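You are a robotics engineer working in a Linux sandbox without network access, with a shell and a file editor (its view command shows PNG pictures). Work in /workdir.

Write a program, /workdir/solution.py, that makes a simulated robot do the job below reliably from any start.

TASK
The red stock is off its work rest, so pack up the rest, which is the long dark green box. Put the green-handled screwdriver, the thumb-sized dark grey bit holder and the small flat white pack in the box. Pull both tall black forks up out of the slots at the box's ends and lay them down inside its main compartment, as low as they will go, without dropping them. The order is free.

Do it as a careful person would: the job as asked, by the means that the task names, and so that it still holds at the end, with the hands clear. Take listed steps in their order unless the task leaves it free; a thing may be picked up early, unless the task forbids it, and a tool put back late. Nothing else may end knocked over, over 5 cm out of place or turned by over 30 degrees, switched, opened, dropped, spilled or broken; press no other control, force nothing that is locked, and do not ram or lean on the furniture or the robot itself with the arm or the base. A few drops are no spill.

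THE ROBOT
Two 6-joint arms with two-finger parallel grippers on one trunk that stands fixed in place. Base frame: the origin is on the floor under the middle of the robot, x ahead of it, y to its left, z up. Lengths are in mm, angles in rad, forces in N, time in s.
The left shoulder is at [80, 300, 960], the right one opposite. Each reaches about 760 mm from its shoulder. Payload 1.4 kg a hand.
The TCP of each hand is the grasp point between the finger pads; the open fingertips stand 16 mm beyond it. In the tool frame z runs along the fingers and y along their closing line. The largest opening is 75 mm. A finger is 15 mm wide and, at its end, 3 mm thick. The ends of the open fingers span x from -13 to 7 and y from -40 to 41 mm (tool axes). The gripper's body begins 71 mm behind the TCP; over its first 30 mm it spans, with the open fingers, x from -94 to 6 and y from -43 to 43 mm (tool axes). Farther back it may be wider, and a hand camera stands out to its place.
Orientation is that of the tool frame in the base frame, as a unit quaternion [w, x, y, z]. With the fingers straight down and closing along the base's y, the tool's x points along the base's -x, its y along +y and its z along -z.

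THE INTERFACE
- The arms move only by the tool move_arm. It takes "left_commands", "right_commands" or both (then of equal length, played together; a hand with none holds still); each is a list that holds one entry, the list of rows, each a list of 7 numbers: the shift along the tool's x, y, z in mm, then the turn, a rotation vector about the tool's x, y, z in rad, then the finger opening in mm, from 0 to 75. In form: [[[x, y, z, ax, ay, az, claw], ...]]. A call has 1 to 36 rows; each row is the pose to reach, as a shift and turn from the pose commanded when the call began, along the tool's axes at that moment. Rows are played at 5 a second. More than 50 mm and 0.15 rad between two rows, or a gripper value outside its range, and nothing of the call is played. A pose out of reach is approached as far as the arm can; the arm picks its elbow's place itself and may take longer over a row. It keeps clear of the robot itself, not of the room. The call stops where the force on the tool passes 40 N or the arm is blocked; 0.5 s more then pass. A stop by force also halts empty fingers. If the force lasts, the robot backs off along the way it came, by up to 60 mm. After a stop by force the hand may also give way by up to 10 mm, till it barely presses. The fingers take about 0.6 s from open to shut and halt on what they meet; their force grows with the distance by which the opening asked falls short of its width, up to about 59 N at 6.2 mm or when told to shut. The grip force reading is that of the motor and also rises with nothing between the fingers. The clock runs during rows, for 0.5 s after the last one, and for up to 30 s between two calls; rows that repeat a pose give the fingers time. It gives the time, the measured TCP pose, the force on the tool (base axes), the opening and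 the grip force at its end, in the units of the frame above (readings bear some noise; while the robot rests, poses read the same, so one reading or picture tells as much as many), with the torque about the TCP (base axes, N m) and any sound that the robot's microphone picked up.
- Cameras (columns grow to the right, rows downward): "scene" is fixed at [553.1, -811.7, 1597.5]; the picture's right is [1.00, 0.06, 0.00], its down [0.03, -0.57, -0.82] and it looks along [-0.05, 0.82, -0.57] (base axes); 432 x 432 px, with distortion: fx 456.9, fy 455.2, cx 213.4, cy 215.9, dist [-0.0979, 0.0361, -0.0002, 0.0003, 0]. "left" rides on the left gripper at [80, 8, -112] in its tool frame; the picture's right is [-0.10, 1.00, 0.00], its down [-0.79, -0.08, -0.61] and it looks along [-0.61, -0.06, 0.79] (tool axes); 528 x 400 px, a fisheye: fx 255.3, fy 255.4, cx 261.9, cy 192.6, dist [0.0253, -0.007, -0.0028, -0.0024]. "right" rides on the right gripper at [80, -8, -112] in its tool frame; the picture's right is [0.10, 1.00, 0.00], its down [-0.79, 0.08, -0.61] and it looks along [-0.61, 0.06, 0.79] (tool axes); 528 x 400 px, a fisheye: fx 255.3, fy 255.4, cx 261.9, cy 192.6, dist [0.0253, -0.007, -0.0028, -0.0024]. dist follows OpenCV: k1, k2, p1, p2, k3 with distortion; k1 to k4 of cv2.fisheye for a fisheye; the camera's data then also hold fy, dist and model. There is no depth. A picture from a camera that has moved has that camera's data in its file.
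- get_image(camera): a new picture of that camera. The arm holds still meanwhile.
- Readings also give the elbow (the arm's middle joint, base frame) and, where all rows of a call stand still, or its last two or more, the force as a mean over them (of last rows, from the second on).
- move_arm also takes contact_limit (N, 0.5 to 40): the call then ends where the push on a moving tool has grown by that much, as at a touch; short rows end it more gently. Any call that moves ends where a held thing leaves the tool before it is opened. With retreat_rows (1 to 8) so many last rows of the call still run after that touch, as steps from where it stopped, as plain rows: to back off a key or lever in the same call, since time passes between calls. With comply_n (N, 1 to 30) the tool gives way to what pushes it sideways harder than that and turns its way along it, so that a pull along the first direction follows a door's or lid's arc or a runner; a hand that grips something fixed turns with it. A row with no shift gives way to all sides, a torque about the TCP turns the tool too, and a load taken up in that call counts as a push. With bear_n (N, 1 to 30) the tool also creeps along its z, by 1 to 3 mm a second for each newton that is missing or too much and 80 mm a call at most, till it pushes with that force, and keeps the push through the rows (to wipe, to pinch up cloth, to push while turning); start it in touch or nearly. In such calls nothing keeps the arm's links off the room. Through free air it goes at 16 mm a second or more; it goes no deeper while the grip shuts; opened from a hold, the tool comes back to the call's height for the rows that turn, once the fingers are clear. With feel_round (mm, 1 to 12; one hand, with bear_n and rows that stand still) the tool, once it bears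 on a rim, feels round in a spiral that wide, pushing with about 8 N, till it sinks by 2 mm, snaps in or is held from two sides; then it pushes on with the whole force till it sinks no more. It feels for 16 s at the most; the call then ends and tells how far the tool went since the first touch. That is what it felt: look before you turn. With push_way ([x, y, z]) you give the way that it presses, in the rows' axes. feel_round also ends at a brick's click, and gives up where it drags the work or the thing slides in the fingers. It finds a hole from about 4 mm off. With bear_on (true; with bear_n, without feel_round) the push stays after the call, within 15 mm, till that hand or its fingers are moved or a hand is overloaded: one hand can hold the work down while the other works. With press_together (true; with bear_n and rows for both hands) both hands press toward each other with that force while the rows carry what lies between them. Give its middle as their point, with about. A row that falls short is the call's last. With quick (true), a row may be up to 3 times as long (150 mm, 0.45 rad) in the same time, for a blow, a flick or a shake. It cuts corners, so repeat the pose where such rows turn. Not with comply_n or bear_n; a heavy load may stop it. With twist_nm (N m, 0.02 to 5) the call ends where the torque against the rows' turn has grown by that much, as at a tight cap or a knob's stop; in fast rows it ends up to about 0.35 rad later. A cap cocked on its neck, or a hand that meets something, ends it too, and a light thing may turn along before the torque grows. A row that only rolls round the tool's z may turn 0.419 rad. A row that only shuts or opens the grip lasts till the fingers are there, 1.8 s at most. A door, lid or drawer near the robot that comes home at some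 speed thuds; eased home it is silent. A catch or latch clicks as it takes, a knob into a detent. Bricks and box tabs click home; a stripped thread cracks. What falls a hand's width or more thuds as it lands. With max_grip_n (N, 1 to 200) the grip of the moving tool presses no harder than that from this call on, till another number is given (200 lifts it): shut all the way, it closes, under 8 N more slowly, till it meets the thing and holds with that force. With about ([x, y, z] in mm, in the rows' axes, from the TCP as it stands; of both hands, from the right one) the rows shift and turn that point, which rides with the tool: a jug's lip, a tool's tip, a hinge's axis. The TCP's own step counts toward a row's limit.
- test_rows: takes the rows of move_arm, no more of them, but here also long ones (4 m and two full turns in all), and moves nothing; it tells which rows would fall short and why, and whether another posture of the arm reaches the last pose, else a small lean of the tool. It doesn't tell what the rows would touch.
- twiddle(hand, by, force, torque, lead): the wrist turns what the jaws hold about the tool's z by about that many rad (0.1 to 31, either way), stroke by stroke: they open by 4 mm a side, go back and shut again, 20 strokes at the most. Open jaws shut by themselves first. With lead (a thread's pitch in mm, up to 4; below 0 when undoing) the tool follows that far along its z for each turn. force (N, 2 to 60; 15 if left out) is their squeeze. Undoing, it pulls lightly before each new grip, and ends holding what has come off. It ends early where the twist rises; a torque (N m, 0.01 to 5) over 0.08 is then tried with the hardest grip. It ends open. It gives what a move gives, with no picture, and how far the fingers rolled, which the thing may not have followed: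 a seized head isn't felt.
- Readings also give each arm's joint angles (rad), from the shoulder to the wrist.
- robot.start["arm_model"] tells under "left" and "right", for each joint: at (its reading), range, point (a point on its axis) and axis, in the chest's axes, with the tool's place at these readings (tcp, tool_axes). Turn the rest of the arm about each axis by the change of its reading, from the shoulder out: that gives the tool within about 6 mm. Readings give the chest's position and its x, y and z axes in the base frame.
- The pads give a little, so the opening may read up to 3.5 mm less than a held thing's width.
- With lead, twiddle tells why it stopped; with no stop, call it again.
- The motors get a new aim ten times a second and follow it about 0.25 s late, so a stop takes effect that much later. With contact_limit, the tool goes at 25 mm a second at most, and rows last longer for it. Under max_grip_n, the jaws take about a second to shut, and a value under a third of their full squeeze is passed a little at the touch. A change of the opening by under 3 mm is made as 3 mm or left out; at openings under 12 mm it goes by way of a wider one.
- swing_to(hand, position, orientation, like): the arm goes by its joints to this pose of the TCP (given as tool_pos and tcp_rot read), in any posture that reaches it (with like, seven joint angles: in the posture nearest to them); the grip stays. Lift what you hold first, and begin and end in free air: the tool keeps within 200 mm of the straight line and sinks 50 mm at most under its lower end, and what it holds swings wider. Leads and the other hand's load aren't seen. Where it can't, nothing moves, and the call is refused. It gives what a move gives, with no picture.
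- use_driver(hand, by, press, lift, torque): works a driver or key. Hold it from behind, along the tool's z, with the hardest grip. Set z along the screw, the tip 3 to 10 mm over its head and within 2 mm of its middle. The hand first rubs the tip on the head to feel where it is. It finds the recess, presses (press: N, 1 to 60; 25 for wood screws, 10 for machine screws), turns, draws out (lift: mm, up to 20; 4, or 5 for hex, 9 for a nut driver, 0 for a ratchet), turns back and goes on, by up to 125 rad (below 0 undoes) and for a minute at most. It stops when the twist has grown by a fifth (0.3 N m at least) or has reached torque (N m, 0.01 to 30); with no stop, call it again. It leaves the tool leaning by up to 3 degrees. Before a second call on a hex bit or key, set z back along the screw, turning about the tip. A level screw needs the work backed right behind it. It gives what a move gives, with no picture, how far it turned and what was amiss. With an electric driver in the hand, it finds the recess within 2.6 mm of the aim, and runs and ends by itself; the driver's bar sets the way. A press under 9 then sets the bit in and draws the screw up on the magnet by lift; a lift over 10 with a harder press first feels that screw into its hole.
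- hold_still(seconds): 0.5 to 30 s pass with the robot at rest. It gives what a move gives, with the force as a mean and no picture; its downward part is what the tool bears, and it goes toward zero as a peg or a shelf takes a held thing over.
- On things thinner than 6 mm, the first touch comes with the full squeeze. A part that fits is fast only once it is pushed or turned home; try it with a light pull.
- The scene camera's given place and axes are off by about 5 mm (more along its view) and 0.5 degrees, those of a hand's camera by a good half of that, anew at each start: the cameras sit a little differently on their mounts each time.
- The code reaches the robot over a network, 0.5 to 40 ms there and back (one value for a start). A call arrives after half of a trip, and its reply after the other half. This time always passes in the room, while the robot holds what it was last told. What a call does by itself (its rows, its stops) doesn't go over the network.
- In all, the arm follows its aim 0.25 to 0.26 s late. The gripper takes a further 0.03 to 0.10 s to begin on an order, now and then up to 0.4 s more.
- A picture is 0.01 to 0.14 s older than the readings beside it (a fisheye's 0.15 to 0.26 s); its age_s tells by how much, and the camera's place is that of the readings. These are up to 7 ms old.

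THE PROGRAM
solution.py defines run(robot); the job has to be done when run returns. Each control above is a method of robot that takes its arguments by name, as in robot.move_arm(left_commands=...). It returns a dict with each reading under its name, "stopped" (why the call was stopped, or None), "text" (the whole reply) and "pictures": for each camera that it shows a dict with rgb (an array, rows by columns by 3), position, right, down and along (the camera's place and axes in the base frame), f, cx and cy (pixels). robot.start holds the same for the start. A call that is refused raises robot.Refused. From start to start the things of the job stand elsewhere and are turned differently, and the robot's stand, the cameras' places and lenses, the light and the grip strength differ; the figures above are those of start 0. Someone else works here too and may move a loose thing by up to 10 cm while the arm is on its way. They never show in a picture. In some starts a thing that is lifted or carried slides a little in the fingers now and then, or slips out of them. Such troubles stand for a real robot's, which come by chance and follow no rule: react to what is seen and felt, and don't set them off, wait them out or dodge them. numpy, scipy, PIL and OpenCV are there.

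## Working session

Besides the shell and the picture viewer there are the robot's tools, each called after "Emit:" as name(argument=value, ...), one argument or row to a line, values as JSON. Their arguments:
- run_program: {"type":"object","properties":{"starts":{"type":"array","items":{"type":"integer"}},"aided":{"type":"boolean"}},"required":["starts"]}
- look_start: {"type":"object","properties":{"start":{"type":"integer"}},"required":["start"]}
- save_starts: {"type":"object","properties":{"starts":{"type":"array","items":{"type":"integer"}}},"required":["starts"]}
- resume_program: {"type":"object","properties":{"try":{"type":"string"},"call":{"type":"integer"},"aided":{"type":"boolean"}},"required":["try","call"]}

Start 0 reads:
time: 0.0
left_tool_pos: [306.1, 302.4, 1032.9]
left_tcp_rot: [0.001, 0.0, 1.0, 0.003]
left_wrist_force: [0.5, -0.8, -0.3]
left_moment: [-0.03, -0.04, -0.01]
left_grip_width: 74.9
left_grip_force: 0.1
left_joint angles: [-0.003, 0.086, 0.0, 1.525, 1.529, 1.578, -0.005]
left_elbow: [101.9, 299.9, 1223.0]
right_tool_pos: [242.9, -465.0, 1033.5]
right_tcp_rot: [0.013, -0.002, 1.0, -0.007]
right_wrist_force: [0.5, 0.4, 0.7]
right_moment: [0.03, -0.02, 0.0]
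right_grip_width: 74.9
right_grip_force: 0.0
right_joint angles: [-0.63, 0.024, 0.0, 1.583, 1.504, 1.566, -0.634]
right_elbow: [81.0, -316.0, 1223.9]
chest position: [-0.0, -0.2, 960.1]
chest axes: [[1.0, 0.0, 0.0], [0.0, 1.0, 0.0], [0.0, 0.0, 1.0]]
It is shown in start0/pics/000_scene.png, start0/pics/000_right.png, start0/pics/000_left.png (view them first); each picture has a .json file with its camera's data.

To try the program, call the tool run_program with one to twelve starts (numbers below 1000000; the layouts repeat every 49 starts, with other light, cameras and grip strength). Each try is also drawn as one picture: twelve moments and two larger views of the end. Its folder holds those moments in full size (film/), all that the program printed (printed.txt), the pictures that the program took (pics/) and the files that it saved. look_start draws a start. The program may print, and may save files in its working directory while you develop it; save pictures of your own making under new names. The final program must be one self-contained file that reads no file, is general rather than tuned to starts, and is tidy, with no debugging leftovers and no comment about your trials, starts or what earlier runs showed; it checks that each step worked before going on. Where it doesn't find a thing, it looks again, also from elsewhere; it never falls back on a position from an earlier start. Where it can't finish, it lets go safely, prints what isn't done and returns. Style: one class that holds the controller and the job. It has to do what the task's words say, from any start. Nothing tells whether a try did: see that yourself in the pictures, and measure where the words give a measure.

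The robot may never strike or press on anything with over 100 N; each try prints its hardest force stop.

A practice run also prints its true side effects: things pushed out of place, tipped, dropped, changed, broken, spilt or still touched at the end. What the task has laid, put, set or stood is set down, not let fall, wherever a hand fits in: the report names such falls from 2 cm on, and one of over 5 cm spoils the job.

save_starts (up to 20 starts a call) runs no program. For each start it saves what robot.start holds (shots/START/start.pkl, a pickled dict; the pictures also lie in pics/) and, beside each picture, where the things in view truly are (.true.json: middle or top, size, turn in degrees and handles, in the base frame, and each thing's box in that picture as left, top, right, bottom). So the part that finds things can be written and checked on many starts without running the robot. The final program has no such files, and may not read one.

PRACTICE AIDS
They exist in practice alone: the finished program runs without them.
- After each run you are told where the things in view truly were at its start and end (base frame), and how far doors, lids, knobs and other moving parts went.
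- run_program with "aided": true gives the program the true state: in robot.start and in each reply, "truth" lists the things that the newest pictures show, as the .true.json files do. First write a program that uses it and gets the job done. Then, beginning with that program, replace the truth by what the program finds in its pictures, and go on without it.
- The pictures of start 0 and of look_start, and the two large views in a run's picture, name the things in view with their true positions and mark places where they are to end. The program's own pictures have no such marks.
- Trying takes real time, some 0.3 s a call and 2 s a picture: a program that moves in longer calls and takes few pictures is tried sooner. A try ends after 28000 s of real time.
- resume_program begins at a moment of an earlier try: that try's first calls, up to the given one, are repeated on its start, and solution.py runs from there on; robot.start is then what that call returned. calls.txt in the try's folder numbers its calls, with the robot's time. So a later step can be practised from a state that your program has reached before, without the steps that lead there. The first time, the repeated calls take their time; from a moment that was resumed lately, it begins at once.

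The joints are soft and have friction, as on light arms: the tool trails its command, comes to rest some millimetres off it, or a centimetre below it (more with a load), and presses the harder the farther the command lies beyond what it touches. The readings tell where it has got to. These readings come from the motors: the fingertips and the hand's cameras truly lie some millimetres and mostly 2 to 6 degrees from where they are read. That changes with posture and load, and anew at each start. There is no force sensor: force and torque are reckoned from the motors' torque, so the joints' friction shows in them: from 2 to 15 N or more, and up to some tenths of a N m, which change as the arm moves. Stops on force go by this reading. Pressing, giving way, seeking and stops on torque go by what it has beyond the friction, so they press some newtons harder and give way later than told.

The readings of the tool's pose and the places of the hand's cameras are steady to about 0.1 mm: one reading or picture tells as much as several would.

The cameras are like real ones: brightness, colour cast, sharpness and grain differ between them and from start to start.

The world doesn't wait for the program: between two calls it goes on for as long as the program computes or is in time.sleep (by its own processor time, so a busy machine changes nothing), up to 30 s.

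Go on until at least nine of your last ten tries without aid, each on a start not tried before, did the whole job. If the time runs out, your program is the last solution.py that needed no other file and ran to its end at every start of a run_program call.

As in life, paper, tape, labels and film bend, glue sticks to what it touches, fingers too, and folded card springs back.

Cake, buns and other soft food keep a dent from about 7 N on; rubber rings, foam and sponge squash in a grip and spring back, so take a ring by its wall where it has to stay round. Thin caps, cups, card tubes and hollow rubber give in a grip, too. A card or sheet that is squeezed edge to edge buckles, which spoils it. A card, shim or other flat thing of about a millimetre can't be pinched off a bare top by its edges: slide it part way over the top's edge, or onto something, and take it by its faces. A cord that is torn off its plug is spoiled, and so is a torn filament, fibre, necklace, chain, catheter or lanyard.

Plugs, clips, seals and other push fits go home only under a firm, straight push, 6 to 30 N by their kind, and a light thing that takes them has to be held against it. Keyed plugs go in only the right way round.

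```bash
cd /workdir; ls -laR . | head -50; cat start0/pics/*.json; nproc; free -g; python3 -V; pip list 2>/dev/null | head -50
```

```text
.:
total 16
drwxr-xr-x  4 agent agent 4096 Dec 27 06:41 .
drwxr-xr-x 22 root  root  4096 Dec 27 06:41 ..
drwxr-xr-x  2 agent agent 4096 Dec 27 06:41 pics
drwxr-xr-x  3 agent agent 4096 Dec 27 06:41 start0

./pics:
total 8
drwxr-xr-x 2 agent agent 4096 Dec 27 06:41 .
drwxr-xr-x 4 agent agent 4096 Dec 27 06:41 ..

./start0:
total 12
drwxr-xr-x 3 agent agent 4096 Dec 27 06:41 .
drwxr-xr-x 4 agent agent 4096 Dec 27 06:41 ..
drwxr-xr-x 2 agent agent 4096 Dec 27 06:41 pics

./start0/pics:
total 824
drwxr-xr-x 2 agent agent   4096 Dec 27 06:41 .
drwxr-xr-x 3 agent agent   4096 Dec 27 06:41 ..
-rw-r--r-- 1 agent agent    272 Jan  1  1970 000_left.json
-rw-r--r-- 1 agent agent 300371 Jan  1  1970 000_left.png
-rw-r--r-- 1 agent agent    273 Jan  1  1970 000_right.json
-rw-r--r-- 1 agent agent 268935 Jan  1  1970 000_right.png
-rw-r--r-- 1 agent agent    274 Jan  1  1970 000_scene.json
-rw-r--r-- 1 agent agent 248124 Jan  1  1970 000_scene.png
{"position": [227.2, 310.6, 1144.5], "right": [0.1001, 0.9949, 0.0068], "down": [0.7863, -0.0833, 0.6122], "along": [0.6096, -0.056, -0.7906], "f": 255.3, "cx": 261.9, "cy": 192.6, "fy": 255.4, "dist": [0.0253, -0.007, -0.0028, -0.0024], "model": "fisheye", "age_s": 0.23}{"position": [159.9, -471.9, 1143.2], "right": [-0.0984, 0.995, -0.016], "down": [0.7709, 0.0864, 0.6312], "along": [0.6294, 0.0498, -0.7755], "f": 255.3, "cx": 261.9, "cy": 192.6, "fy": 255.4, "dist": [0.0253, -0.007, -0.0028, -0.0024], "model": "fisheye", "age_s": 0.182}{"position": [553.1, -811.7, 1597.5], "right": [0.9984, 0.0559, 0.0], "down": [0.0317, -0.5657, -0.824], "along": [-0.0461, 0.8227, -0.5666], "f": 456.9, "cx": 213.4, "cy":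 215.9, "fy": 455.2, "dist": [-0.0979, 0.0361, -0.0002, 0.0003, 0], "model": "radial", "age_s": 0.065}2
               total        used        free      shared  buff/cache   available
Mem:               3           0           3           0           0           3
Swap:              0           0           0
Python 3.13.15
```

View /workdir/start0/pics/000_scene.png

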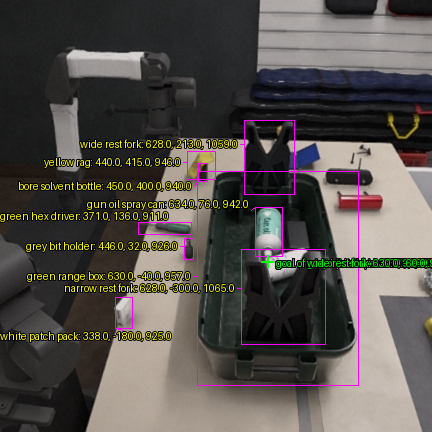

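View /workdir/start0/pics/000_left.png

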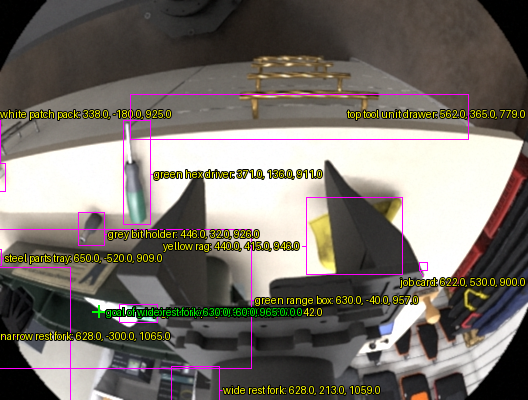

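View /workdir/start0/pics/000_right.png

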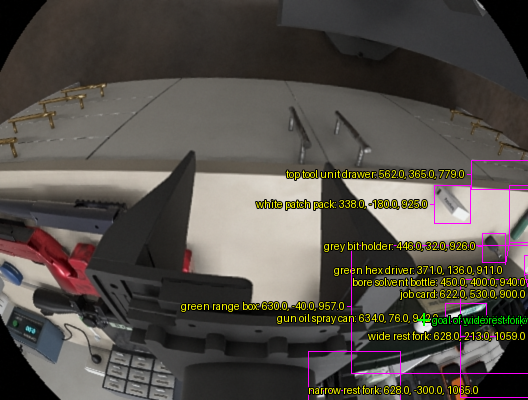

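Emit:
save_starts(
  starts=[0,1,2,3,4,5,6,7,8,9,10,11,12,13,14,15,16,17,18,19],
)

```text
shots/0: start.pkl, pics/000_scene.true.json, pics/000_right.true.json, pics/000_left.true.json
shots/1: start.pkl, pics/000_scene.true.json, pics/000_right.true.json, pics/000_left.true.json
start 2: the simulator could not run this start; take another
shots/3: start.pkl, pics/000_scene.true.json, pics/000_right.true.json, pics/000_left.true.json
shots/4: start.pkl, pics/000_scene.true.json, pics/000_right.true.json, pics/000_left.true.json
shots/5: start.pkl, pics/000_scene.true.json, pics/000_right.true.json, pics/000_left.true.json
shots/6: start.pkl, pics/000_scene.true.json, pics/000_right.true.json, pics/000_left.true.json
shots/7: start.pkl, pics/000_scene.true.json, pics/000_right.true.json, pics/000_left.true.json
shots/8: start.pkl, pics/000_scene.true.json, pics/000_right.true.json, pics/000_left.true.json
shots/9: start.pkl, pics/000_scene.true.json, pics/000_right.true.json, pics/000_left.true.json
shots/10: start.pkl, pics/000_scene.true.json, pics/000_right.true.json, pics/000_left.true.json
shots/11: start.pkl, pics/000_scene.true.json, pics/000_right.true.json, pics/000_left.true.json
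shots/12: start.pkl, pics/000_scene.true.json, pics/000_right.true.json, pics/000_left.true.json
shots/13: start.pkl, pics/000_scene.true.json, pics/000_right.true.json, pics/000_left.true.json
shots/14: start.pkl, pics/000_scene.true.json, pics/000_right.true.json, pics/000_left.true.json
shots/15: start.pkl, pics/000_scene.true.json, pics/000_right.true.json, pics/000_left.true.json
shots/16: start.pkl, pics/000_scene.true.json, pics/000_right.true.json, pics/000_left.true.json
shots/17: start.pkl, pics/000_scene.true.json, pics/000_right.true.json, pics/000_left.true.json
shots/18: start.pkl, pics/000_scene.true.json, pics/000_right.true.json, pics/000_left.true.json
shots/19: start.pkl, pics/000_scene.true.json, pics/000_right.true.json, pics/000_left.true.json
```

```bash
cd /workdir; ls -R shots/0; cat shots/0/pics/000_scene.true.json; echo; python3 -c "
import pickle
d=pickle.load(open('shots/0/start.pkl','rb'))
for k,v in d.items():
    if k=='pictures':
        for c,p in v.items(): print(c,{a:(b if a!='rgb' else b.shape) for a,b in p.items()})
    else: print(k,':',v)
"; python3 -c "
import numpy,scipy,cv2,PIL
print(numpy.__version__,scipy.__version__,cv2.__version__,PIL.__version__)
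try:
    import matplotlib; print('mpl')
except Exception as e: print(e)
try:
    import torch; print('torch')
except Exception as e: print(e)
try:
    import sklearn; print('sk')
except Exception as e: print(e)
"; which gcc g++ cc
```

```text
shots/0:
pics
start.pkl

shots/0/pics:
000_left.json
000_left.png
000_left.true.json
000_right.json
000_right.png
000_right.true.json
000_scene.json
000_scene.png
000_scene.true.json
{"time_s": 0.0, "things": [{"name": "green hex driver", "centre": [371.0, 136.0, 911.0], "size": [25.0, 25.0, 142.0], "yaw": -90.0, "tilt": 92, "foot_top_z": [894.0, 928.0], "box": [138, 222, 191, 234]}, {"name": "green range box", "centre": [630.0, -40.0, 957.0], "size": [619.0, 266.0, 115.0], "yaw": -90.0, "tilt": 0, "foot_top_z": [900.0, 1015.0], "box": [197, 171, 358, 385]}, {"name": "grey bit holder", "centre": [446.0, 32.0, 926.0], "size": [22.0, 22.0, 52.0], "yaw": -136.0, "tilt": 0, "foot_top_z": [900.0, 952.0], "box": [184, 238, 193, 259]}, {"name": "white patch pack", "centre": [338.0, -180.0, 925.0], "size": [14.0, 36.0, 50.0], "yaw": -19.0, "tilt": 0, "foot_top_z": [900.0, 950.0], "box": [115, 297, 132, 328]}, {"name": "narrow rest fork", "centre": [628.0, -300.0, 1065.0], "size": [25.0, 112.0, 231.0], "yaw": -90.0, "tilt": 0, "foot_top_z": [950.0, 1181.0], "box": [241, 249, 325, 344]}, {"name": "wide rest fork", "centre": [628.0, 213.0, 1059.0], "size": [25.0, 112.0, 218.0], "yaw": -90.0, "tilt": 0, "foot_top_z": [950.0, 1168.0], "box": [244, 120, 294, 194]}, {"name": "yellow rag", "centre": [440.0, 415.0, 946.0], "corners": [[488.0, 388.0, 972.0], [459.0, 464.0, 901.0], [418.0, 472.0, 909.0], [429.0, 346.0, 933.0]], "top_z": 993.0, "own_corners": [[429.0, 346.0, 933.0], [426.0, 465.0, 902.0], [459.0, 464.0, 901.0], [488.0, 388.0, 972.0]],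 "lies_open": 0.42, "box": [187, 151, 215, 179]}, {"name": "bore solvent bottle", "centre": [450.0, 400.0, 940.0], "size": [28.0, 28.0, 81.0], "yaw": -90.0, "tilt": 0, "foot_top_z": [900.0, 981.0], "box": [198, 163, 207, 181]}, {"name": "top tool unit drawer", "centre": [562.0, 365.0, 779.0], "handles": [[317.0, 365.0, 797.0]], "moves": "slides", "axis": [-1.0, 0.0, 0.0], "now": 0.0, "shut_open": [0.0, 475.0]}, {"name": "gun oil spray can", "centre": [634.0, 76.0, 942.0], "size": [61.0, 61.0, 138.0], "yaw": -3.0, "tilt": 90, "foot_top_z": [907.0, 977.0], "box": [255, 207, 282, 256]}, {"name": "job card", "centre": [622.0, 530.0, 900.0], "corners": [[663.0, 469.0, 900.0], [657.0, 595.0, 900.0], [581.0, 591.0, 900.0], [587.0, 465.0, 900.0]], "top_z": 900.0, "own_corners": [[581.0, 591.0, 900.0], [587.0, 465.0, 900.0], [663.0, 469.0, 900.0], [657.0, 595.0, 900.0]], "lies_open": 1.0}, {"name": "steel parts tray", "centre": [650.0, -520.0, 909.0], "size": [150.0, 100.0, 18.0], "yaw": -94.0, "tilt": 0, "foot_top_z": [900.0, 918.0]}]}
stopped : None
text : time: 0.0
left_tool_pos: [306.1, 302.4, 1032.9]
left_tcp_rot: [0.001, 0.0, 1.0, 0.003]
left_wrist_force: [0.5, -0.8, -0.3]
left_moment: [-0.03, -0.04, -0.01]
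left_grip_width: 74.9
left_grip_force: 0.1
left_joint angles: [-0.003, 0.086, 0.0, 1.525, 1.529, 1.578, -0.005]
left_elbow: [101.9, 299.9, 1223.0]
right_tool_pos: [242.9, -465.0, 1033.5]
right_tcp_rot: [0.013, -0.002, 1.0, -0.007]
right_wrist_force: [0.5, 0.4, 0.7]
right_moment: [0.03, -0.02, 0.0]
right_grip_width: 74.9
right_grip_force: 0.0
right_joint angles: [-0.63, 0.024, 0.0, 1.583, 1.504, 1.566, -0.634]
right_elbow: [81.0, -316.0, 1223.9]
chest position: [-0.0, -0.2, 960.1]
chest axes: [[1.0, 0.0, 0.0], [0.0, 1.0, 0.0], [0.0, 0.0, 1.0]]
time : 0.0
left_tool_pos : [306.1, 302.4, 1032.9]
left_tcp_rot : [0.001, 0.0, 1.0, 0.003]
left_wrist_force : [0.5, -0.8, -0.3]
left_moment : [-0.03, -0.04, -0.01]
left_grip_width : 74.9
left_grip_force : 0.1
left_joint angles : [-0.003, 0.086, 0.0, 1.525, 1.529, 1.578, -0.005]
left_elbow : [101.9, 299.9, 1223.0]
right_tool_pos : [242.9, -465.0, 1033.5]
right_tcp_rot : [0.013, -0.002, 1.0, -0.007]
right_wrist_force : [0.5, 0.4, 0.7]
right_moment : [0.03, -0.02, 0.0]
right_grip_width : 74.9
right_grip_force : 0.0
right_joint angles : [-0.63, 0.024, 0.0, 1.583, 1.504, 1.566, -0.634]
right_elbow : [81.0, -316.0, 1223.9]
chest position : [-0.0, -0.2, 960.1]
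chest axes : [[1.0, 0.0, 0.0], [0.0, 1.0, 0.0], [0.0, 0.0, 1.0]]
scene {'position': array([ 553.1, -811.7, 1597.5]), 'right': array([0.9984, 0.0559, 0.    ]), 'down': array([ 0.0317, -0.5657, -0.824 ]), 'along': array([-0.0461,  0.8227, -0.5666]), 'f': 456.9, 'cx': 213.4, 'cy': 215.9, 'fy': 455.2, 'dist': array([-0.0979,  0.0361, -0.0002,  0.0003,  0.    ]), 'model': 'radial', 'age_s': 0.065, 'rgb': (432, 432, 3)}
right {'position': array([ 159.9, -471.9, 1143.2]), 'right': array([-0.0984,  0.995 , -0.016 ]), 'down': array([0.7709, 0.0864, 0.6312]), 'along': array([ 0.6294,  0.0498, -0.7755]), 'f': 255.3, 'cx': 261.9, 'cy': 192.6, 'fy': 255.4, 'dist': array([ 0.0253, -0.007 , -0.0028, -0.0024]), 'model': 'fisheye', 'age_s': 0.182, 'rgb': (400, 528, 3)}
left {'position': array([ 227.2,  310.6, 1144.5]), 'right': array([0.1001, 0.9949, 0.0068]), 'down': array([ 0.7863, -0.0833,  0.6122]), 'along': array([ 0.6096, -0.056 , -0.7906]), 'f': 255.3, 'cx': 261.9, 'cy': 192.6, 'fy': 255.4, 'dist': array([ 0.0253, -0.007 , -0.0028, -0.0024]), 'model': 'fisheye', 'age_s': 0.23, 'rgb': (400, 528, 3)}
arm_model : {'left': {'at': [-0.00419, 0.08535, 0.0, 1.52559, 1.52926, 1.57725, -0.00489], 'range': [[-2.58309, 3.01942], [-1.53589, 2.05949], [0.0, 0.0], [0.03491, 3.05433], [-1.53589, 1.53589], [0.03491, 3.10669], [-2.05949, 2.05949]], 'point': [[60.0, 300.0, -40.9], [80.0, 300.1, 0.0], [80.0, 300.1, 0.0], [102.5, 300.2, 263.0], [349.7, 301.2, 313.2], [389.3, 301.4, 239.3], [349.9, 301.5, 203.9]], 'axis': [[0.0, 0.0, -1.0], [-0.0042, 1.0, 0.0], [0.0, 0.0, 0.0], [-0.0042, 1.0, 0.0], [-0.0042, 1.0, 0.0], [1.0, 0.0042, 0.0015], [-0.0015, -0.0065, 1.0]], 'slides': [False, False, False, False, False, False, False], 'tcp': [306.0, 302.3, 72.8], 'tool_axes': [[-1.0, 0.0007, -0.0015], [0.0007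, 1.0, 0.0065], [0.0015, 0.0065, -1.0]]}, 'right': {'at': [-0.63094, 0.02409, 0.0, 1.58319, 1.50517, 1.56643, -0.6339], 'range': [[-2.58309, 3.01942], [-1.53589, 2.05949], [0.0, 0.0], [0.03491, 3.05433], [-1.53589, 1.53589], [0.03491, 3.10669], [-2.05949, 2.05949]], 'point': [[60.0, -300.0, -40.9], [76.2, -311.8, 0.0], [76.2, -311.8, 0.0], [81.3, -315.5, 263.9], [280.8, -461.3, 314.9], [314.4, -485.8, 242.1], [283.4, -463.0, 205.7]], 'axis': [[0.0, 0.0, 1.0], [0.5899, 0.8075, 0.0], [0.0, 0.0, 0.0], [0.5899, 0.8075, 0.0], [0.5899, 0.8075, 0.0], [-0.8072, 0.5896, -0.0291], [0.0261, -0.0136, -0.9996]], 'slides': [False, False, False, False, False, False, False], 'tcp': [242.9, -465.0, 73.6], 'tool_axes': [[-0.9997, -0.0032, -0.026], [-0.0029, 0.9999, -0.0137], [0.0261, -0.0136, -0.9996]]}}
2.3.5 1.16.1 4.12.0 12.3.0
No module named 'matplotlib'
No module named 'torch'
No module named 'sklearn'which: no gcc in (/usr/local/sbin:/usr/local/bin:/usr/sbin:/usr/bin:/sbin:/bin)
which: no g++ in (/usr/local/sbin:/usr/local/bin:/usr/sbin:/usr/bin:/sbin:/bin)
which: no cc in (/usr/local/sbin:/usr/local/bin:/usr/sbin:/usr/bin:/sbin:/bin)
```

Emit:
save_starts(
  starts=[20,21,22,23,24,25,26,27,28,29,30,31,32,33,34,35,36,37,38,39],
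)

```text
shots/20: start.pkl, pics/000_scene.true.json, pics/000_right.true.json, pics/000_left.true.json
shots/21: start.pkl, pics/000_scene.true.json, pics/000_right.true.json, pics/000_left.true.json
shots/22: start.pkl, pics/000_scene.true.json, pics/000_right.true.json, pics/000_left.true.json
shots/23: start.pkl, pics/000_scene.true.json, pics/000_right.true.json, pics/000_left.true.json
shots/24: start.pkl, pics/000_scene.true.json, pics/000_right.true.json, pics/000_left.true.json
shots/25: start.pkl, pics/000_scene.true.json, pics/000_right.true.json, pics/000_left.true.json
shots/26: start.pkl, pics/000_scene.true.json, pics/000_right.true.json, pics/000_left.true.json
shots/27: start.pkl, pics/000_scene.true.json, pics/000_right.true.json, pics/000_left.true.json
shots/28: start.pkl, pics/000_scene.true.json, pics/000_right.true.json, pics/000_left.true.json
shots/29: start.pkl, pics/000_scene.true.json, pics/000_right.true.json, pics/000_left.true.json
shots/30: start.pkl, pics/000_scene.true.json, pics/000_right.true.json, pics/000_left.true.json
shots/31: start.pkl, pics/000_scene.true.json, pics/000_right.true.json, pics/000_left.true.json
shots/32: start.pkl, pics/000_scene.true.json, pics/000_right.true.json, pics/000_left.true.json
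shots/33: start.pkl, pics/000_scene.true.json, pics/000_right.true.json, pics/000_left.true.json
shots/34: start.pkl, pics/000_scene.true.json, pics/000_right.true.json, pics/000_left.true.json
shots/35: start.pkl, pics/000_scene.true.json, pics/000_right.true.json, pics/000_left.true.json
shots/36: start.pkl, pics/000_scene.true.json, pics/000_right.true.json, pics/000_left.true.json
shots/37: start.pkl, pics/000_scene.true.json, pics/000_right.true.json, pics/000_left.true.json
shots/38: start.pkl, pics/000_scene.true.json, pics/000_right.true.json, pics/000_left.true.json
shots/39: start.pkl, pics/000_scene.true.json, pics/000_right.true.json, pics/000_left.true.json
```

```bash
cd /workdir; mkdir -p dev view; cat > dev/common.py <<'E'
import pickle, json, glob, os, numpy as np, cv2
def starts():
    return sorted(int(os.path.basename(p)) for p in glob.glob('/workdir/shots/*') if os.path.exists(p+'/start.pkl'))
def load(s):
    d=pickle.load(open(f'/workdir/shots/{s}/start.pkl','rb'))
    T={}
    for c in ['scene','left','right']:
        for t in json.load(open(f'/workdir/shots/{s}/pics/000_{c}.true.json'))['things']:
            T.setdefault(t['name'],t)
    return d,T
def save(name,rgb):
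    cv2.imwrite(f'/workdir/view/{name}.png',np.ascontiguousarray(rgb[...,::-1]))
def up(rgb,k):
    return cv2.resize(rgb,None,fx=k,fy=k,interpolation=cv2.INTER_CUBIC)
def sheet(ims,n):
    h=max(i.shape[0] for i in ims); w=max(i.shape[1] for i in ims)
    rows=(len(ims)+n-1)//n
    o=np.zeros((rows*h,n*w,3),np.uint8)
    for k,i in enumerate(ims):
        o[k//n*h:k//n*h+i.shape[0],k%n*w:k%n*w+i.shape[1]]=i
    return o
def label(im,t):
    im=np.ascontiguousarray(im).copy()
    cv2.putText(im,str(t),(5,20),0,0.6,(255,255,0),2); return im
E
cd dev; python3 -c "
from common import *
for s in starts():
    d,T=load(s)
    print(s,end=' ')
    for n in ['green range box','narrow rest fork','wide rest fork','green hex driver','grey bit holder','white patch pack','gun oil spray can']:
        t=T.get(n)
        print('|',n.split()[-2][:4], (*[int(x) for x in t['centre']],int(t['yaw']),t['tilt']) if t else None,end=' ')
    print()
names={}
for s in starts():
    d,T=load(s)
    for n,t in T.items(): names.setdefault(n,[]).append(tuple(t.get('size',())))
for n,v in names.items(): print(n,len(v),set(v))
for s in starts():
    d,T=load(s); p=d['pictures']['scene']
    print(s,p['position'],p['along'],p['f'],d['left_tool_pos'],d['right_tool_pos'],d['chest position'])
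S=starts()
for k in range(0,len(S),12):
    save(f'sheet{k}',sheet([label(load(s)[0]['pictures']['scene']['rgb'],s) for s in S[k:k+12]],4))
d,T=load(0)
save('s0',up(d['pictures']['scene']['rgb'],3))
"
```

```text
0 | rang (630, -40, 957, -90, 0) | rest (628, -300, 1065, -90, 0) | rest (628, 213, 1059, -90, 0) | hex (371, 136, 911, -90, 92) | bit (446, 32, 926, -136, 0) | patc (338, -180, 925, -19, 0) | spra (634, 76, 942, -3, 90) 
1 | rang (680, 160, 957, -90, 0) | rest (678, -100, 1065, -90, 0) | rest (678, 413, 1059, -90, 0) | hex (421, 336, 911, -90, 92) | bit (452, 165, 926, 88, 0) | patc (462, -62, 925, -24, 0) | spra None 
3 | rang (630, 60, 957, -90, 0) | rest (628, -200, 1065, -90, 0) | rest (628, 313, 1059, -90, 0) | hex (371, 236, 911, -90, 92) | bit (467, 3, 926, 102, 0) | patc (423, 50, 925, 145, 0) | spra (634, 176, 942, -3, 90) 
4 | rang (630, 110, 957, -90, 0) | rest (628, -150, 1065, -90, 0) | rest (628, 363, 1059, -90, 0) | hex (371, 286, 911, -90, 92) | bit (447, 134, 926, -69, 0) | patc (409, -81, 925, -88, 0) | spra (634, 226, 942, -3, 90) 
5 | rang (630, -40, 957, -90, 0) | rest (628, -300, 1065, -90, 0) | rest (628, 213, 1059, -90, 0) | hex (371, 136, 911, -90, 92) | bit (423, 31, 926, 115, 0) | patc (373, -184, 925, -1, 0) | spra (634, 76, 942, -3, 90) 
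6 | rang (630, 60, 957, -90, 0) | rest (628, -200, 1065, -90, 0) | rest (628, 313, 1059, -90, 0) | hex (371, 236, 911, -90, 92) | bit (376, 169, 926, -172, 0) | patc (436, -173, 925, 162, 0) | spra (634, 176, 942, -3, 90) 
7 | rang (630, 60, 957, -90, 0) | rest (628, -200, 1065, -90, 0) | rest (628, 313, 1059, -90, 0) | hex (371, 236, 911, -90, 92) | bit (367, 162, 926, 17, 0) | patc (385, -215, 925, 124, 0) | spra (634, 176, 942, -3, 90) 
8 | rang (680, 110, 957, -90, 0) | rest (678, -150, 1065, -90, 0) | rest (678, 363, 1059, -90, 0) | hex (421, 286, 911, -90, 92) | bit (516, 46, 926, -129, 0) | patc (416, -112, 925, 84, 0) | spra None 
9 | rang (680, 160, 957, -90, 0) | rest (678, -100, 1065, -90, 0) | rest (678, 413, 1059, -90, 0) | hex (421, 336, 911, -90, 92) | bit (479, 142, 926, -95, 0) | patc (499, -38, 925, -45, 0) | spra None 
10 | rang (630, -40, 957, -90, 0) | rest (628, -300, 1065, -90, 0) | rest (628, 213, 1059, -90, 0) | hex (371, 136, 911, -90, 92) | bit (455, -49, 926, -94, 0) | patc (358, -255, 925, -47, 0) | spra (634, 76, 942, -3, 90) 
11 | rang (680, -90, 957, -90, 0) | rest (678, -350, 1065, -90, 0) | rest (678, 163, 1059, -90, 0) | hex (421, 86, 911, -90, 92) | bit (444, 8, 926, 32, 0) | patc (416, -195, 925, 172, 0) | spra None 
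12 | rang (680, 110, 957, -90, 0) | rest (678, -150, 1065, -90, 0) | rest (678, 363, 1059, -90, 0) | hex (421, 286, 911, -90, 92) | bit (392, 129, 926, 148, 0) | patc (469, 19, 925, 100, 0) | spra None 
13 | rang (630, -40, 957, -90, 0) | rest (628, -300, 1065, -90, 0) | rest (628, 213, 1059, -90, 0) | hex (371, 136, 911, -90, 92) | bit (435, 74, 926, 58, 0) | patc (465, -269, 925, 92, 0) | spra (634, 76, 942, -3, 90) 
14 | rang (680, 110, 957, -90, 0) | rest (678, -150, 1065, -90, 0) | rest (678, 363, 1059, -90, 0) | hex (421, 286, 911, -90, 92) | bit (479, -9, 926, 80, 0) | patc (493, -143, 925, 45, 0) | spra None 
15 | rang (680, -90, 957, -90, 0) | rest (678, -350, 1065, -90, 0) | rest (678, 163, 1059, -90, 0) | hex (421, 86, 911, -90, 92) | bit (387, -106, 926, 102, 0) | patc (417, -164, 925, -61, 0) | spra None 
16 | rang (680, 160, 957, -90, 0) | rest (678, -100, 1065, -90, 0) | rest (678, 413, 1059, -90, 0) | hex (421, 336, 911, -90, 92) | bit (509, 219, 926, -42, 0) | patc (498, 119, 925, 8, 0) | spra None 
17 | rang (680, 110, 957, -90, 0) | rest (678, -150, 1065, -90, 0) | rest (678, 363, 1059, -90, 0) | hex (421, 286, 911, -90, 92) | bit (405, 211, 926, -53, 0) | patc (422, -29, 925, -123, 0) | spra None 
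18 | rang (680, 110, 957, -90, 0) | rest (678, -150, 1065, -90, 0) | rest (678, 363, 1059, -90, 0) | hex (421, 286, 911, -90, 92) | bit (410, 34, 926, -8, 0) | patc (488, -178, 925, -32, 0) | spra None 
19 | rang (630, 60, 957, -90, 0) | rest (628, -200, 1065, -90, 0) | rest (628, 313, 1059, -90, 0) | hex (371, 236, 911, -90, 92) | bit (442, 140, 926, -51, 0) | patc (351, -209, 925, 4, 0) | spra (634, 176, 942, -3, 90) 
20 | rang (680, 110, 957, -90, 0) | rest (678, -150, 1065, -90, 0) | rest (678, 363, 1059, -90, 0) | hex (421, 286, 911, -90, 92) | bit (456, 87, 926, 155, 0) | patc (497, -26, 925, -66, 0) | spra None 
21 | rang (630, -40, 957, -90, 0) | rest (628, -300, 1065, -90, 0) | rest (628, 213, 1059, -90, 0) | hex (371, 136, 911, -90, 92) | bit (436, 15, 926, -50, 0) | patc (444, -223, 925, 45, 0) | spra (634, 76, 942, -3, 90) 
22 | rang (630, -40, 957, -90, 0) | rest (628, -300, 1065, -90, 0) | rest (628, 213, 1059, -90, 0) | hex (371, 136, 911, -90, 92) | bit (452, -132, 926, -1, 0) | patc (362, -141, 925, 106, 0) | spra (634, 76, 942, -3, 90) 
23 | rang (680, -90, 957, -90, 0) | rest (678, -350, 1065, -90, 0) | rest (678, 163, 1059, -90, 0) | hex (421, 86, 911, -90, 92) | bit (401, -87, 926, -20, 0) | patc (404, -250, 925, 46, 0) | spra None 
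24 | rang (680, -90, 957, -90, 0) | rest (678, -350, 1065, -90, 0) | rest (678, 163, 1059, -90, 0) | hex (421, 86, 911, -90, 92) | bit (404, -171, 926, -142, 0) | patc (435, -132, 925, 81, 0) | spra None 
25 | rang (680, 110, 957, -90, 0) | rest (678, -150, 1065, -90, 0) | rest (678, 363, 1059, -90, 0) | hex (421, 286, 911, -90, 92) | bit (452, 70, 926, -52, 0) | patc (490, -142, 925, 154, 0) | spra None 
26 | rang (680, 110, 957, -90, 0) | rest (678, -150, 1065, -90, 0) | rest (678, 363, 1059, -90, 0) | hex (421, 286, 911, -90, 92) | bit (404, 42, 926, 86, 0) | patc (454, 3, 925, -68, 0) | spra None 
27 | rang (680, 110, 957, -90, 0) | rest (678, -150, 1065, -90, 0) | rest (678, 363, 1059, -90, 0) | hex (421, 286, 911, -90, 92) | bit (416, 29, 926, -170, 0) | patc (521, -83, 925, -13, 0) | spra None 
28 | rang (630, -40, 957, -90, 0) | rest (628, -300, 1065, -90, 0) | rest (628, 213, 1059, -90, 0) | hex (371, 136, 911, -90, 92) | bit (391, -138, 926, -88, 0) | patc (449, -262, 925, 92, 0) | spra (634, 76, 942, -3, 90) 
29 | rang (680, -90, 957, -90, 0) | rest (678, -350, 1065, -90, 0) | rest (678, 163, 1059, -90, 0) | hex (421, 86, 911, -90, 92) | bit (421, -136, 926, -5, 0) | patc (408, -210, 925, 48, 0) | spra None 
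30 | rang (680, 110, 957, -90, 0) | rest (678, -150, 1065, -90, 0) | rest (678, 363, 1059, -90, 0) | hex (421, 286, 911, -90, 92) | bit (428, 87, 926, 46, 0) | patc (496, -110, 925, 1, 0) | spra None 
31 | rang (680, 110, 957, -90, 0) | rest (678, -150, 1065, -90, 0) | rest (678, 363, 1059, -90, 0) | hex (421, 286, 911, -90, 92) | bit (427, 162, 926, -31, 0) | patc (480, -119, 925, -179, 0) | spra None 
32 | rang (680, 160, 957, -90, 0) | rest (678, -100, 1065, -90, 0) | rest (678, 413, 1059, -90, 0) | hex (421, 336, 911, -90, 92) | bit (384, 246, 926, -179, 0) | patc (461, 90, 925, -88, 0) | spra (684, 276, 942, -3, 90) 
33 | rang (680, 110, 957, -90, 0) | rest (678, -150, 1065, -90, 0) | rest (678, 363, 1059, -90, 0) | hex (421, 286, 911, -90, 92) | bit (417, 130, 926, -89, 0) | patc (482, 18, 925, -104, 0) | spra None 
34 | rang (630, 110, 957, -90, 0) | rest (628, -150, 1065, -90, 0) | rest (628, 363, 1059, -90, 0) | hex (371, 286, 911, -90, 92) | bit (452, 42, 926, -100, 0) | patc (405, -107, 925, -4, 0) | spra (634, 226, 942, -3, 90) 
35 | rang (680, 110, 957, -90, 0) | rest (678, -150, 1065, -90, 0) | rest (678, 363, 1059, -90, 0) | hex (421, 286, 911, -90, 92) | bit (519, 90, 926, -56, 0) | patc (438, 56, 925, -20, 0) | spra None 
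36 | rang (630, -40, 957, -90, 0) | rest (628, -300, 1065, -90, 0) | rest (628, 213, 1059, -90, 0) | hex (371, 136, 911, -90, 92) | bit (413, -94, 926, 25, 0) | patc (353, -258, 925, 68, 0) | spra (634, 76, 942, -3, 90) 
37 | rang (680, 10, 957, -90, 0) | rest (678, -250, 1065, -90, 0) | rest (678, 263, 1059, -90, 0) | hex (421, 186, 911, -90, 92) | bit (477, 121, 926, 105, 0) | patc (444, -33, 925, -37, 0) | spra (684, 126, 942, -3, 90) 
38 | rang (630, -40, 957, -90, 0) | rest (628, -300, 1065, -90, 0) | rest (628, 213, 1059, -90, 0) | hex (371, 136, 911, -90, 92) | bit (360, -175, 926, 22, 0) | patc (464, -194, 925, -136, 0) | spra (634, 76, 942, -3, 90) 
39 | rang (680, -90, 957, -90, 0) | rest (678, -350, 1065, -90, 0) | rest (678, 163, 1059, -90, 0) | hex (421, 86, 911, -90, 92) | bit (389, -168, 926, 17, 0) | patc (478, -149, 925, -62, 0) | spra None 
green hex driver 39 {(25.0, 25.0, 142.0)}
green range box 39 {(619.0, 266.0, 115.0)}
grey bit holder 39 {(22.0, 22.0, 52.0)}
white patch pack 39 {(14.0, 36.0, 50.0)}
narrow rest fork 39 {(25.0, 112.0, 231.0)}
wide rest fork 39 {(25.0, 112.0, 218.0)}
yellow rag 39 {()}
bore solvent bottle 28 {(28.0, 28.0, 81.0)}
top tool unit drawer 39 {()}
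gun oil spray can 17 {(61.0, 61.0, 138.0)}
job card 31 {()}
steel parts tray 32 {(150.0, 100.0, 18.0)}
right counter cupboard door 19 {()}
red rifle stock 10 {(709.0, 161.0, 47.0)}
second tool unit drawer 24 {()}
barrelled rifle action 10 {(850.0, 73.0, 50.0)}
oil spray button 6 {()}
white degreaser can 11 {(52.0, 52.0, 104.0)}
flat black jag case 6 {(110.0, 50.0, 22.0)}
degreaser cap 1 {(52.0, 52.0, 47.0)}
left counter cupboard door 7 {()}
0 [ 553.1 -811.7 1597.5] [-0.0461  0.8227 -0.5666] 456.9 [306.1, 302.4, 1032.9] [242.9, -465.0, 1033.5] [-0.0, -0.2, 960.1]
1 [1055.3 -831.1 1853.5] [-0.3821  0.7054 -0.597 ] 520.6 [265.8, 582.5, 887.0] [307.3, -302.8, 884.5] [-0.0, -0.2, 960.1]
3 [ 855.4 -907.7 1956.3] [-0.2753  0.6893 -0.6701] 520.6 [306.0, 299.8, 1033.3] [236.9, -463.4, 1035.0] [-0.1, -0.2, 959.9]
4 [  59.9 -637.6 1708. ] [ 0.3557  0.6077 -0.71  ] 331.7 [303.4, 302.9, 1032.7] [236.4, -462.4, 1034.3] [0.1, 0.2, 960.0]
5 [ 797.3 -693.5 1655.6] [-0.3189  0.6623 -0.678 ] 410.7 [305.9, 298.9, 1033.1] [236.7, -463.8, 1035.0] [0.0, -0.1, 959.9]
6 [ 140.7 -630.9 1742.5] [ 0.2928  0.5936 -0.7496] 327.0 [304.9, 298.9, 1032.8] [237.9, -461.3, 1034.6] [-0.0, 0.0, 960.1]
7 [  548.2 -1116.5  1774.8] [-0.0597  0.856  -0.5135] 520.6 [305.7, 302.8, 1033.8] [237.1, -462.9, 1034.8] [0.1, -0.2, 960.0]
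8 [ 483.7  981.9 1586.9] [-0.0013 -0.8707 -0.4917] 462.5 [291.7, 567.8, 886.7] [306.1, -300.1, 884.1] [0.2, -0.1, 960.0]
9 [ 213.7  826.1 1749.3] [ 0.3227 -0.6778 -0.6607] 449.8 [266.8, 578.9, 884.7] [306.9, -302.1, 884.1] [-0.0, -0.1, 959.9]
10 [ 353.4 -683.1 1769.4] [ 0.1522  0.6855 -0.712 ] 392.7 [306.1, 300.2, 1032.8] [237.3, -461.4, 1034.2] [-0.1, -0.0, 959.9]
11 [ 715.4  528.4 1785.3] [-0.2501 -0.6271 -0.7377] 402.1 [306.6, 299.8, 884.9] [306.3, -299.2, 884.2] [0.0, 0.1, 959.9]
12 [ 495.5  796.9 1815.4] [-0.029  -0.6884 -0.7247] 460.3 [281.0, 576.5, 886.6] [305.7, -300.0, 884.4] [0.1, 0.0, 960.0]
13 [ 647.9 -593.1 1814.7] [-0.1592  0.5544 -0.8169] 397.9 [305.5, 302.4, 1032.3] [238.1, -461.8, 1034.1] [-0.1, 0.1, 960.0]
14 [ 690.1 -549.2 1768.4] [-0.2099  0.626  -0.7511] 420.2 [296.4, 565.2, 889.0] [308.2, -300.1, 884.8] [-0.1, 0.0, 960.1]
15 [ 598.4  557.2 1807.6] [-0.1472 -0.651  -0.7447] 431.7 [305.2, 300.9, 885.2] [305.4, -302.8, 884.4] [0.1, -0.0, 960.0]
16 [ 405.3  982.9 1636. ] [ 0.0981 -0.8339 -0.5431] 459.2 [255.3, 589.4, 886.7] [305.1, -300.0, 884.3] [-0.1, -0.0, 960.1]
17 [ 725.4 -724.4 2080. ] [-0.174   0.6022 -0.7792] 520.6 [280.6, 576.8, 887.2] [305.4, -302.0, 884.2] [0.1, 0.1, 959.9]
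18 [ 536.8  860.3 1733.4] [-0.069  -0.755  -0.6521] 468.7 [295.7, 562.5, 887.4] [302.5, -300.1, 884.7] [-0.1, -0.1, 959.9]
19 [ 766.9  654.8 1624.5] [-0.3179 -0.7037 -0.6354] 426.5 [306.8, 300.2, 1032.6] [238.2, -461.3, 1034.5] [0.0, 0.1, 960.1]
20 [ 926.5  799.7 1661.1] [-0.4064 -0.7065 -0.5794] 432.3 [288.1, 571.5, 885.3] [305.1, -299.7, 884.5] [-0.0, -0.0, 960.0]
21 [ 757.3  606.7 1601.6] [-0.3619 -0.7195 -0.5927] 368.9 [318.7, 302.6, 1031.1] [237.2, -462.5, 1034.1] [0.2, 0.1, 960.0]
22 [ 673.9 -810.1 2096.2] [-0.1633  0.5719 -0.8039] 520.6 [306.7, 302.9, 1033.0] [238.0, -461.5, 1034.1] [0.1, 0.1, 960.0]
23 [ 756.5 -788.2 1604.2] [-0.2708  0.7259 -0.6322] 411.5 [306.1, 298.5, 885.1] [294.5, -376.7, 885.1] [0.1, -0.1, 960.0]
24 [ 734.3 1007.8 1782.7] [-0.202  -0.8296 -0.5206] 520.6 [306.4, 302.8, 885.6] [305.9, -302.3, 884.3] [-0.1, -0.1, 960.1]
25 [ 711.2  859.9 1727.8] [-0.2237 -0.7356 -0.6395] 458.9 [291.8, 567.4, 891.7] [307.0, -300.0, 884.3] [-0.1, -0.1, 959.9]
26 [ 267.4  859.5 1703. ] [ 0.2251 -0.7634 -0.6054] 413.8 [286.3, 572.5, 886.9] [305.6, -300.4, 883.9] [-0.0, -0.1, 959.9]
27 [ 623.2  761.2 1823.7] [-0.149  -0.649  -0.7461] 460.1 [291.0, 568.0, 886.7] [306.5, -302.1, 884.4] [-0.2, -0.2, 959.8]
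28 [ 168.7 -835.2 2066.8] [ 0.2499  0.6264 -0.7384] 502.3 [307.7, 302.0, 1033.5] [236.2, -461.4, 1034.1] [0.1, -0.2, 959.8]
29 [ 330.6  719.  2107. ] [ 0.1214 -0.6353 -0.7626] 520.6 [305.7, 299.6, 885.1] [306.9, -302.3, 884.5] [0.1, -0.0, 959.9]
30 [ 351.7 -577.5 1747.4] [ 0.1885  0.7177 -0.6704] 376.6 [289.9, 569.7, 886.5] [308.1, -299.8, 885.1] [0.0, -0.1, 959.9]
31 [ 726.7  763.2 1800.5] [-0.2336 -0.654  -0.7195] 445.2 [288.8, 571.0, 886.1] [309.2, -302.5, 885.3] [-0.1, -0.1, 960.1]
32 [ 183.5 -762.9 2001. ] [ 0.2646  0.7175 -0.6443] 498.9 [292.9, 378.1, 884.6] [304.6, -300.1, 884.3] [0.2, -0.0, 960.1]
33 [ 779.5  908.8 1604.2] [-0.2849 -0.803  -0.5234] 453.9 [283.5, 575.4, 887.5] [306.8, -299.8, 884.4] [0.1, -0.1, 959.9]
34 [ 198.3 -951.8 1974.8] [ 0.2119  0.7542 -0.6216] 520.6 [305.9, 300.3, 1031.6] [237.1, -463.4, 1034.6] [0.1, -0.0, 960.0]
35 [ 698.2  716.8 1870.4] [-0.2026 -0.601  -0.7732] 454.6 [282.4, 573.5, 886.2] [305.9, -302.4, 884.2] [0.0, -0.1, 960.0]
36 [ 613.3 -657.5 1763.6] [-0.1735  0.6154 -0.7689] 405.7 [305.7, 298.2, 1033.1] [243.9, -466.5, 1034.7] [-0.0, -0.0, 959.9]
37 [ 845.2 -693.5 1529.2] [-0.3762  0.7342 -0.5651] 418.7 [306.7, 300.6, 885.1] [307.3, -302.8, 884.7] [0.2, -0.1, 959.9]
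38 [ 626.2 -790.6 1606.1] [-0.2363  0.7553 -0.6112] 392.3 [306.3, 299.1, 1033.3] [237.9, -461.2, 1034.0] [0.1, 0.0, 960.0]
39 [ 585.8  725.  1621.8] [-0.1412 -0.8242 -0.5485] 444.1 [309.3, 300.8, 886.2] [306.8, -302.4, 884.7] [-0.1, 0.1, 960.0]
```

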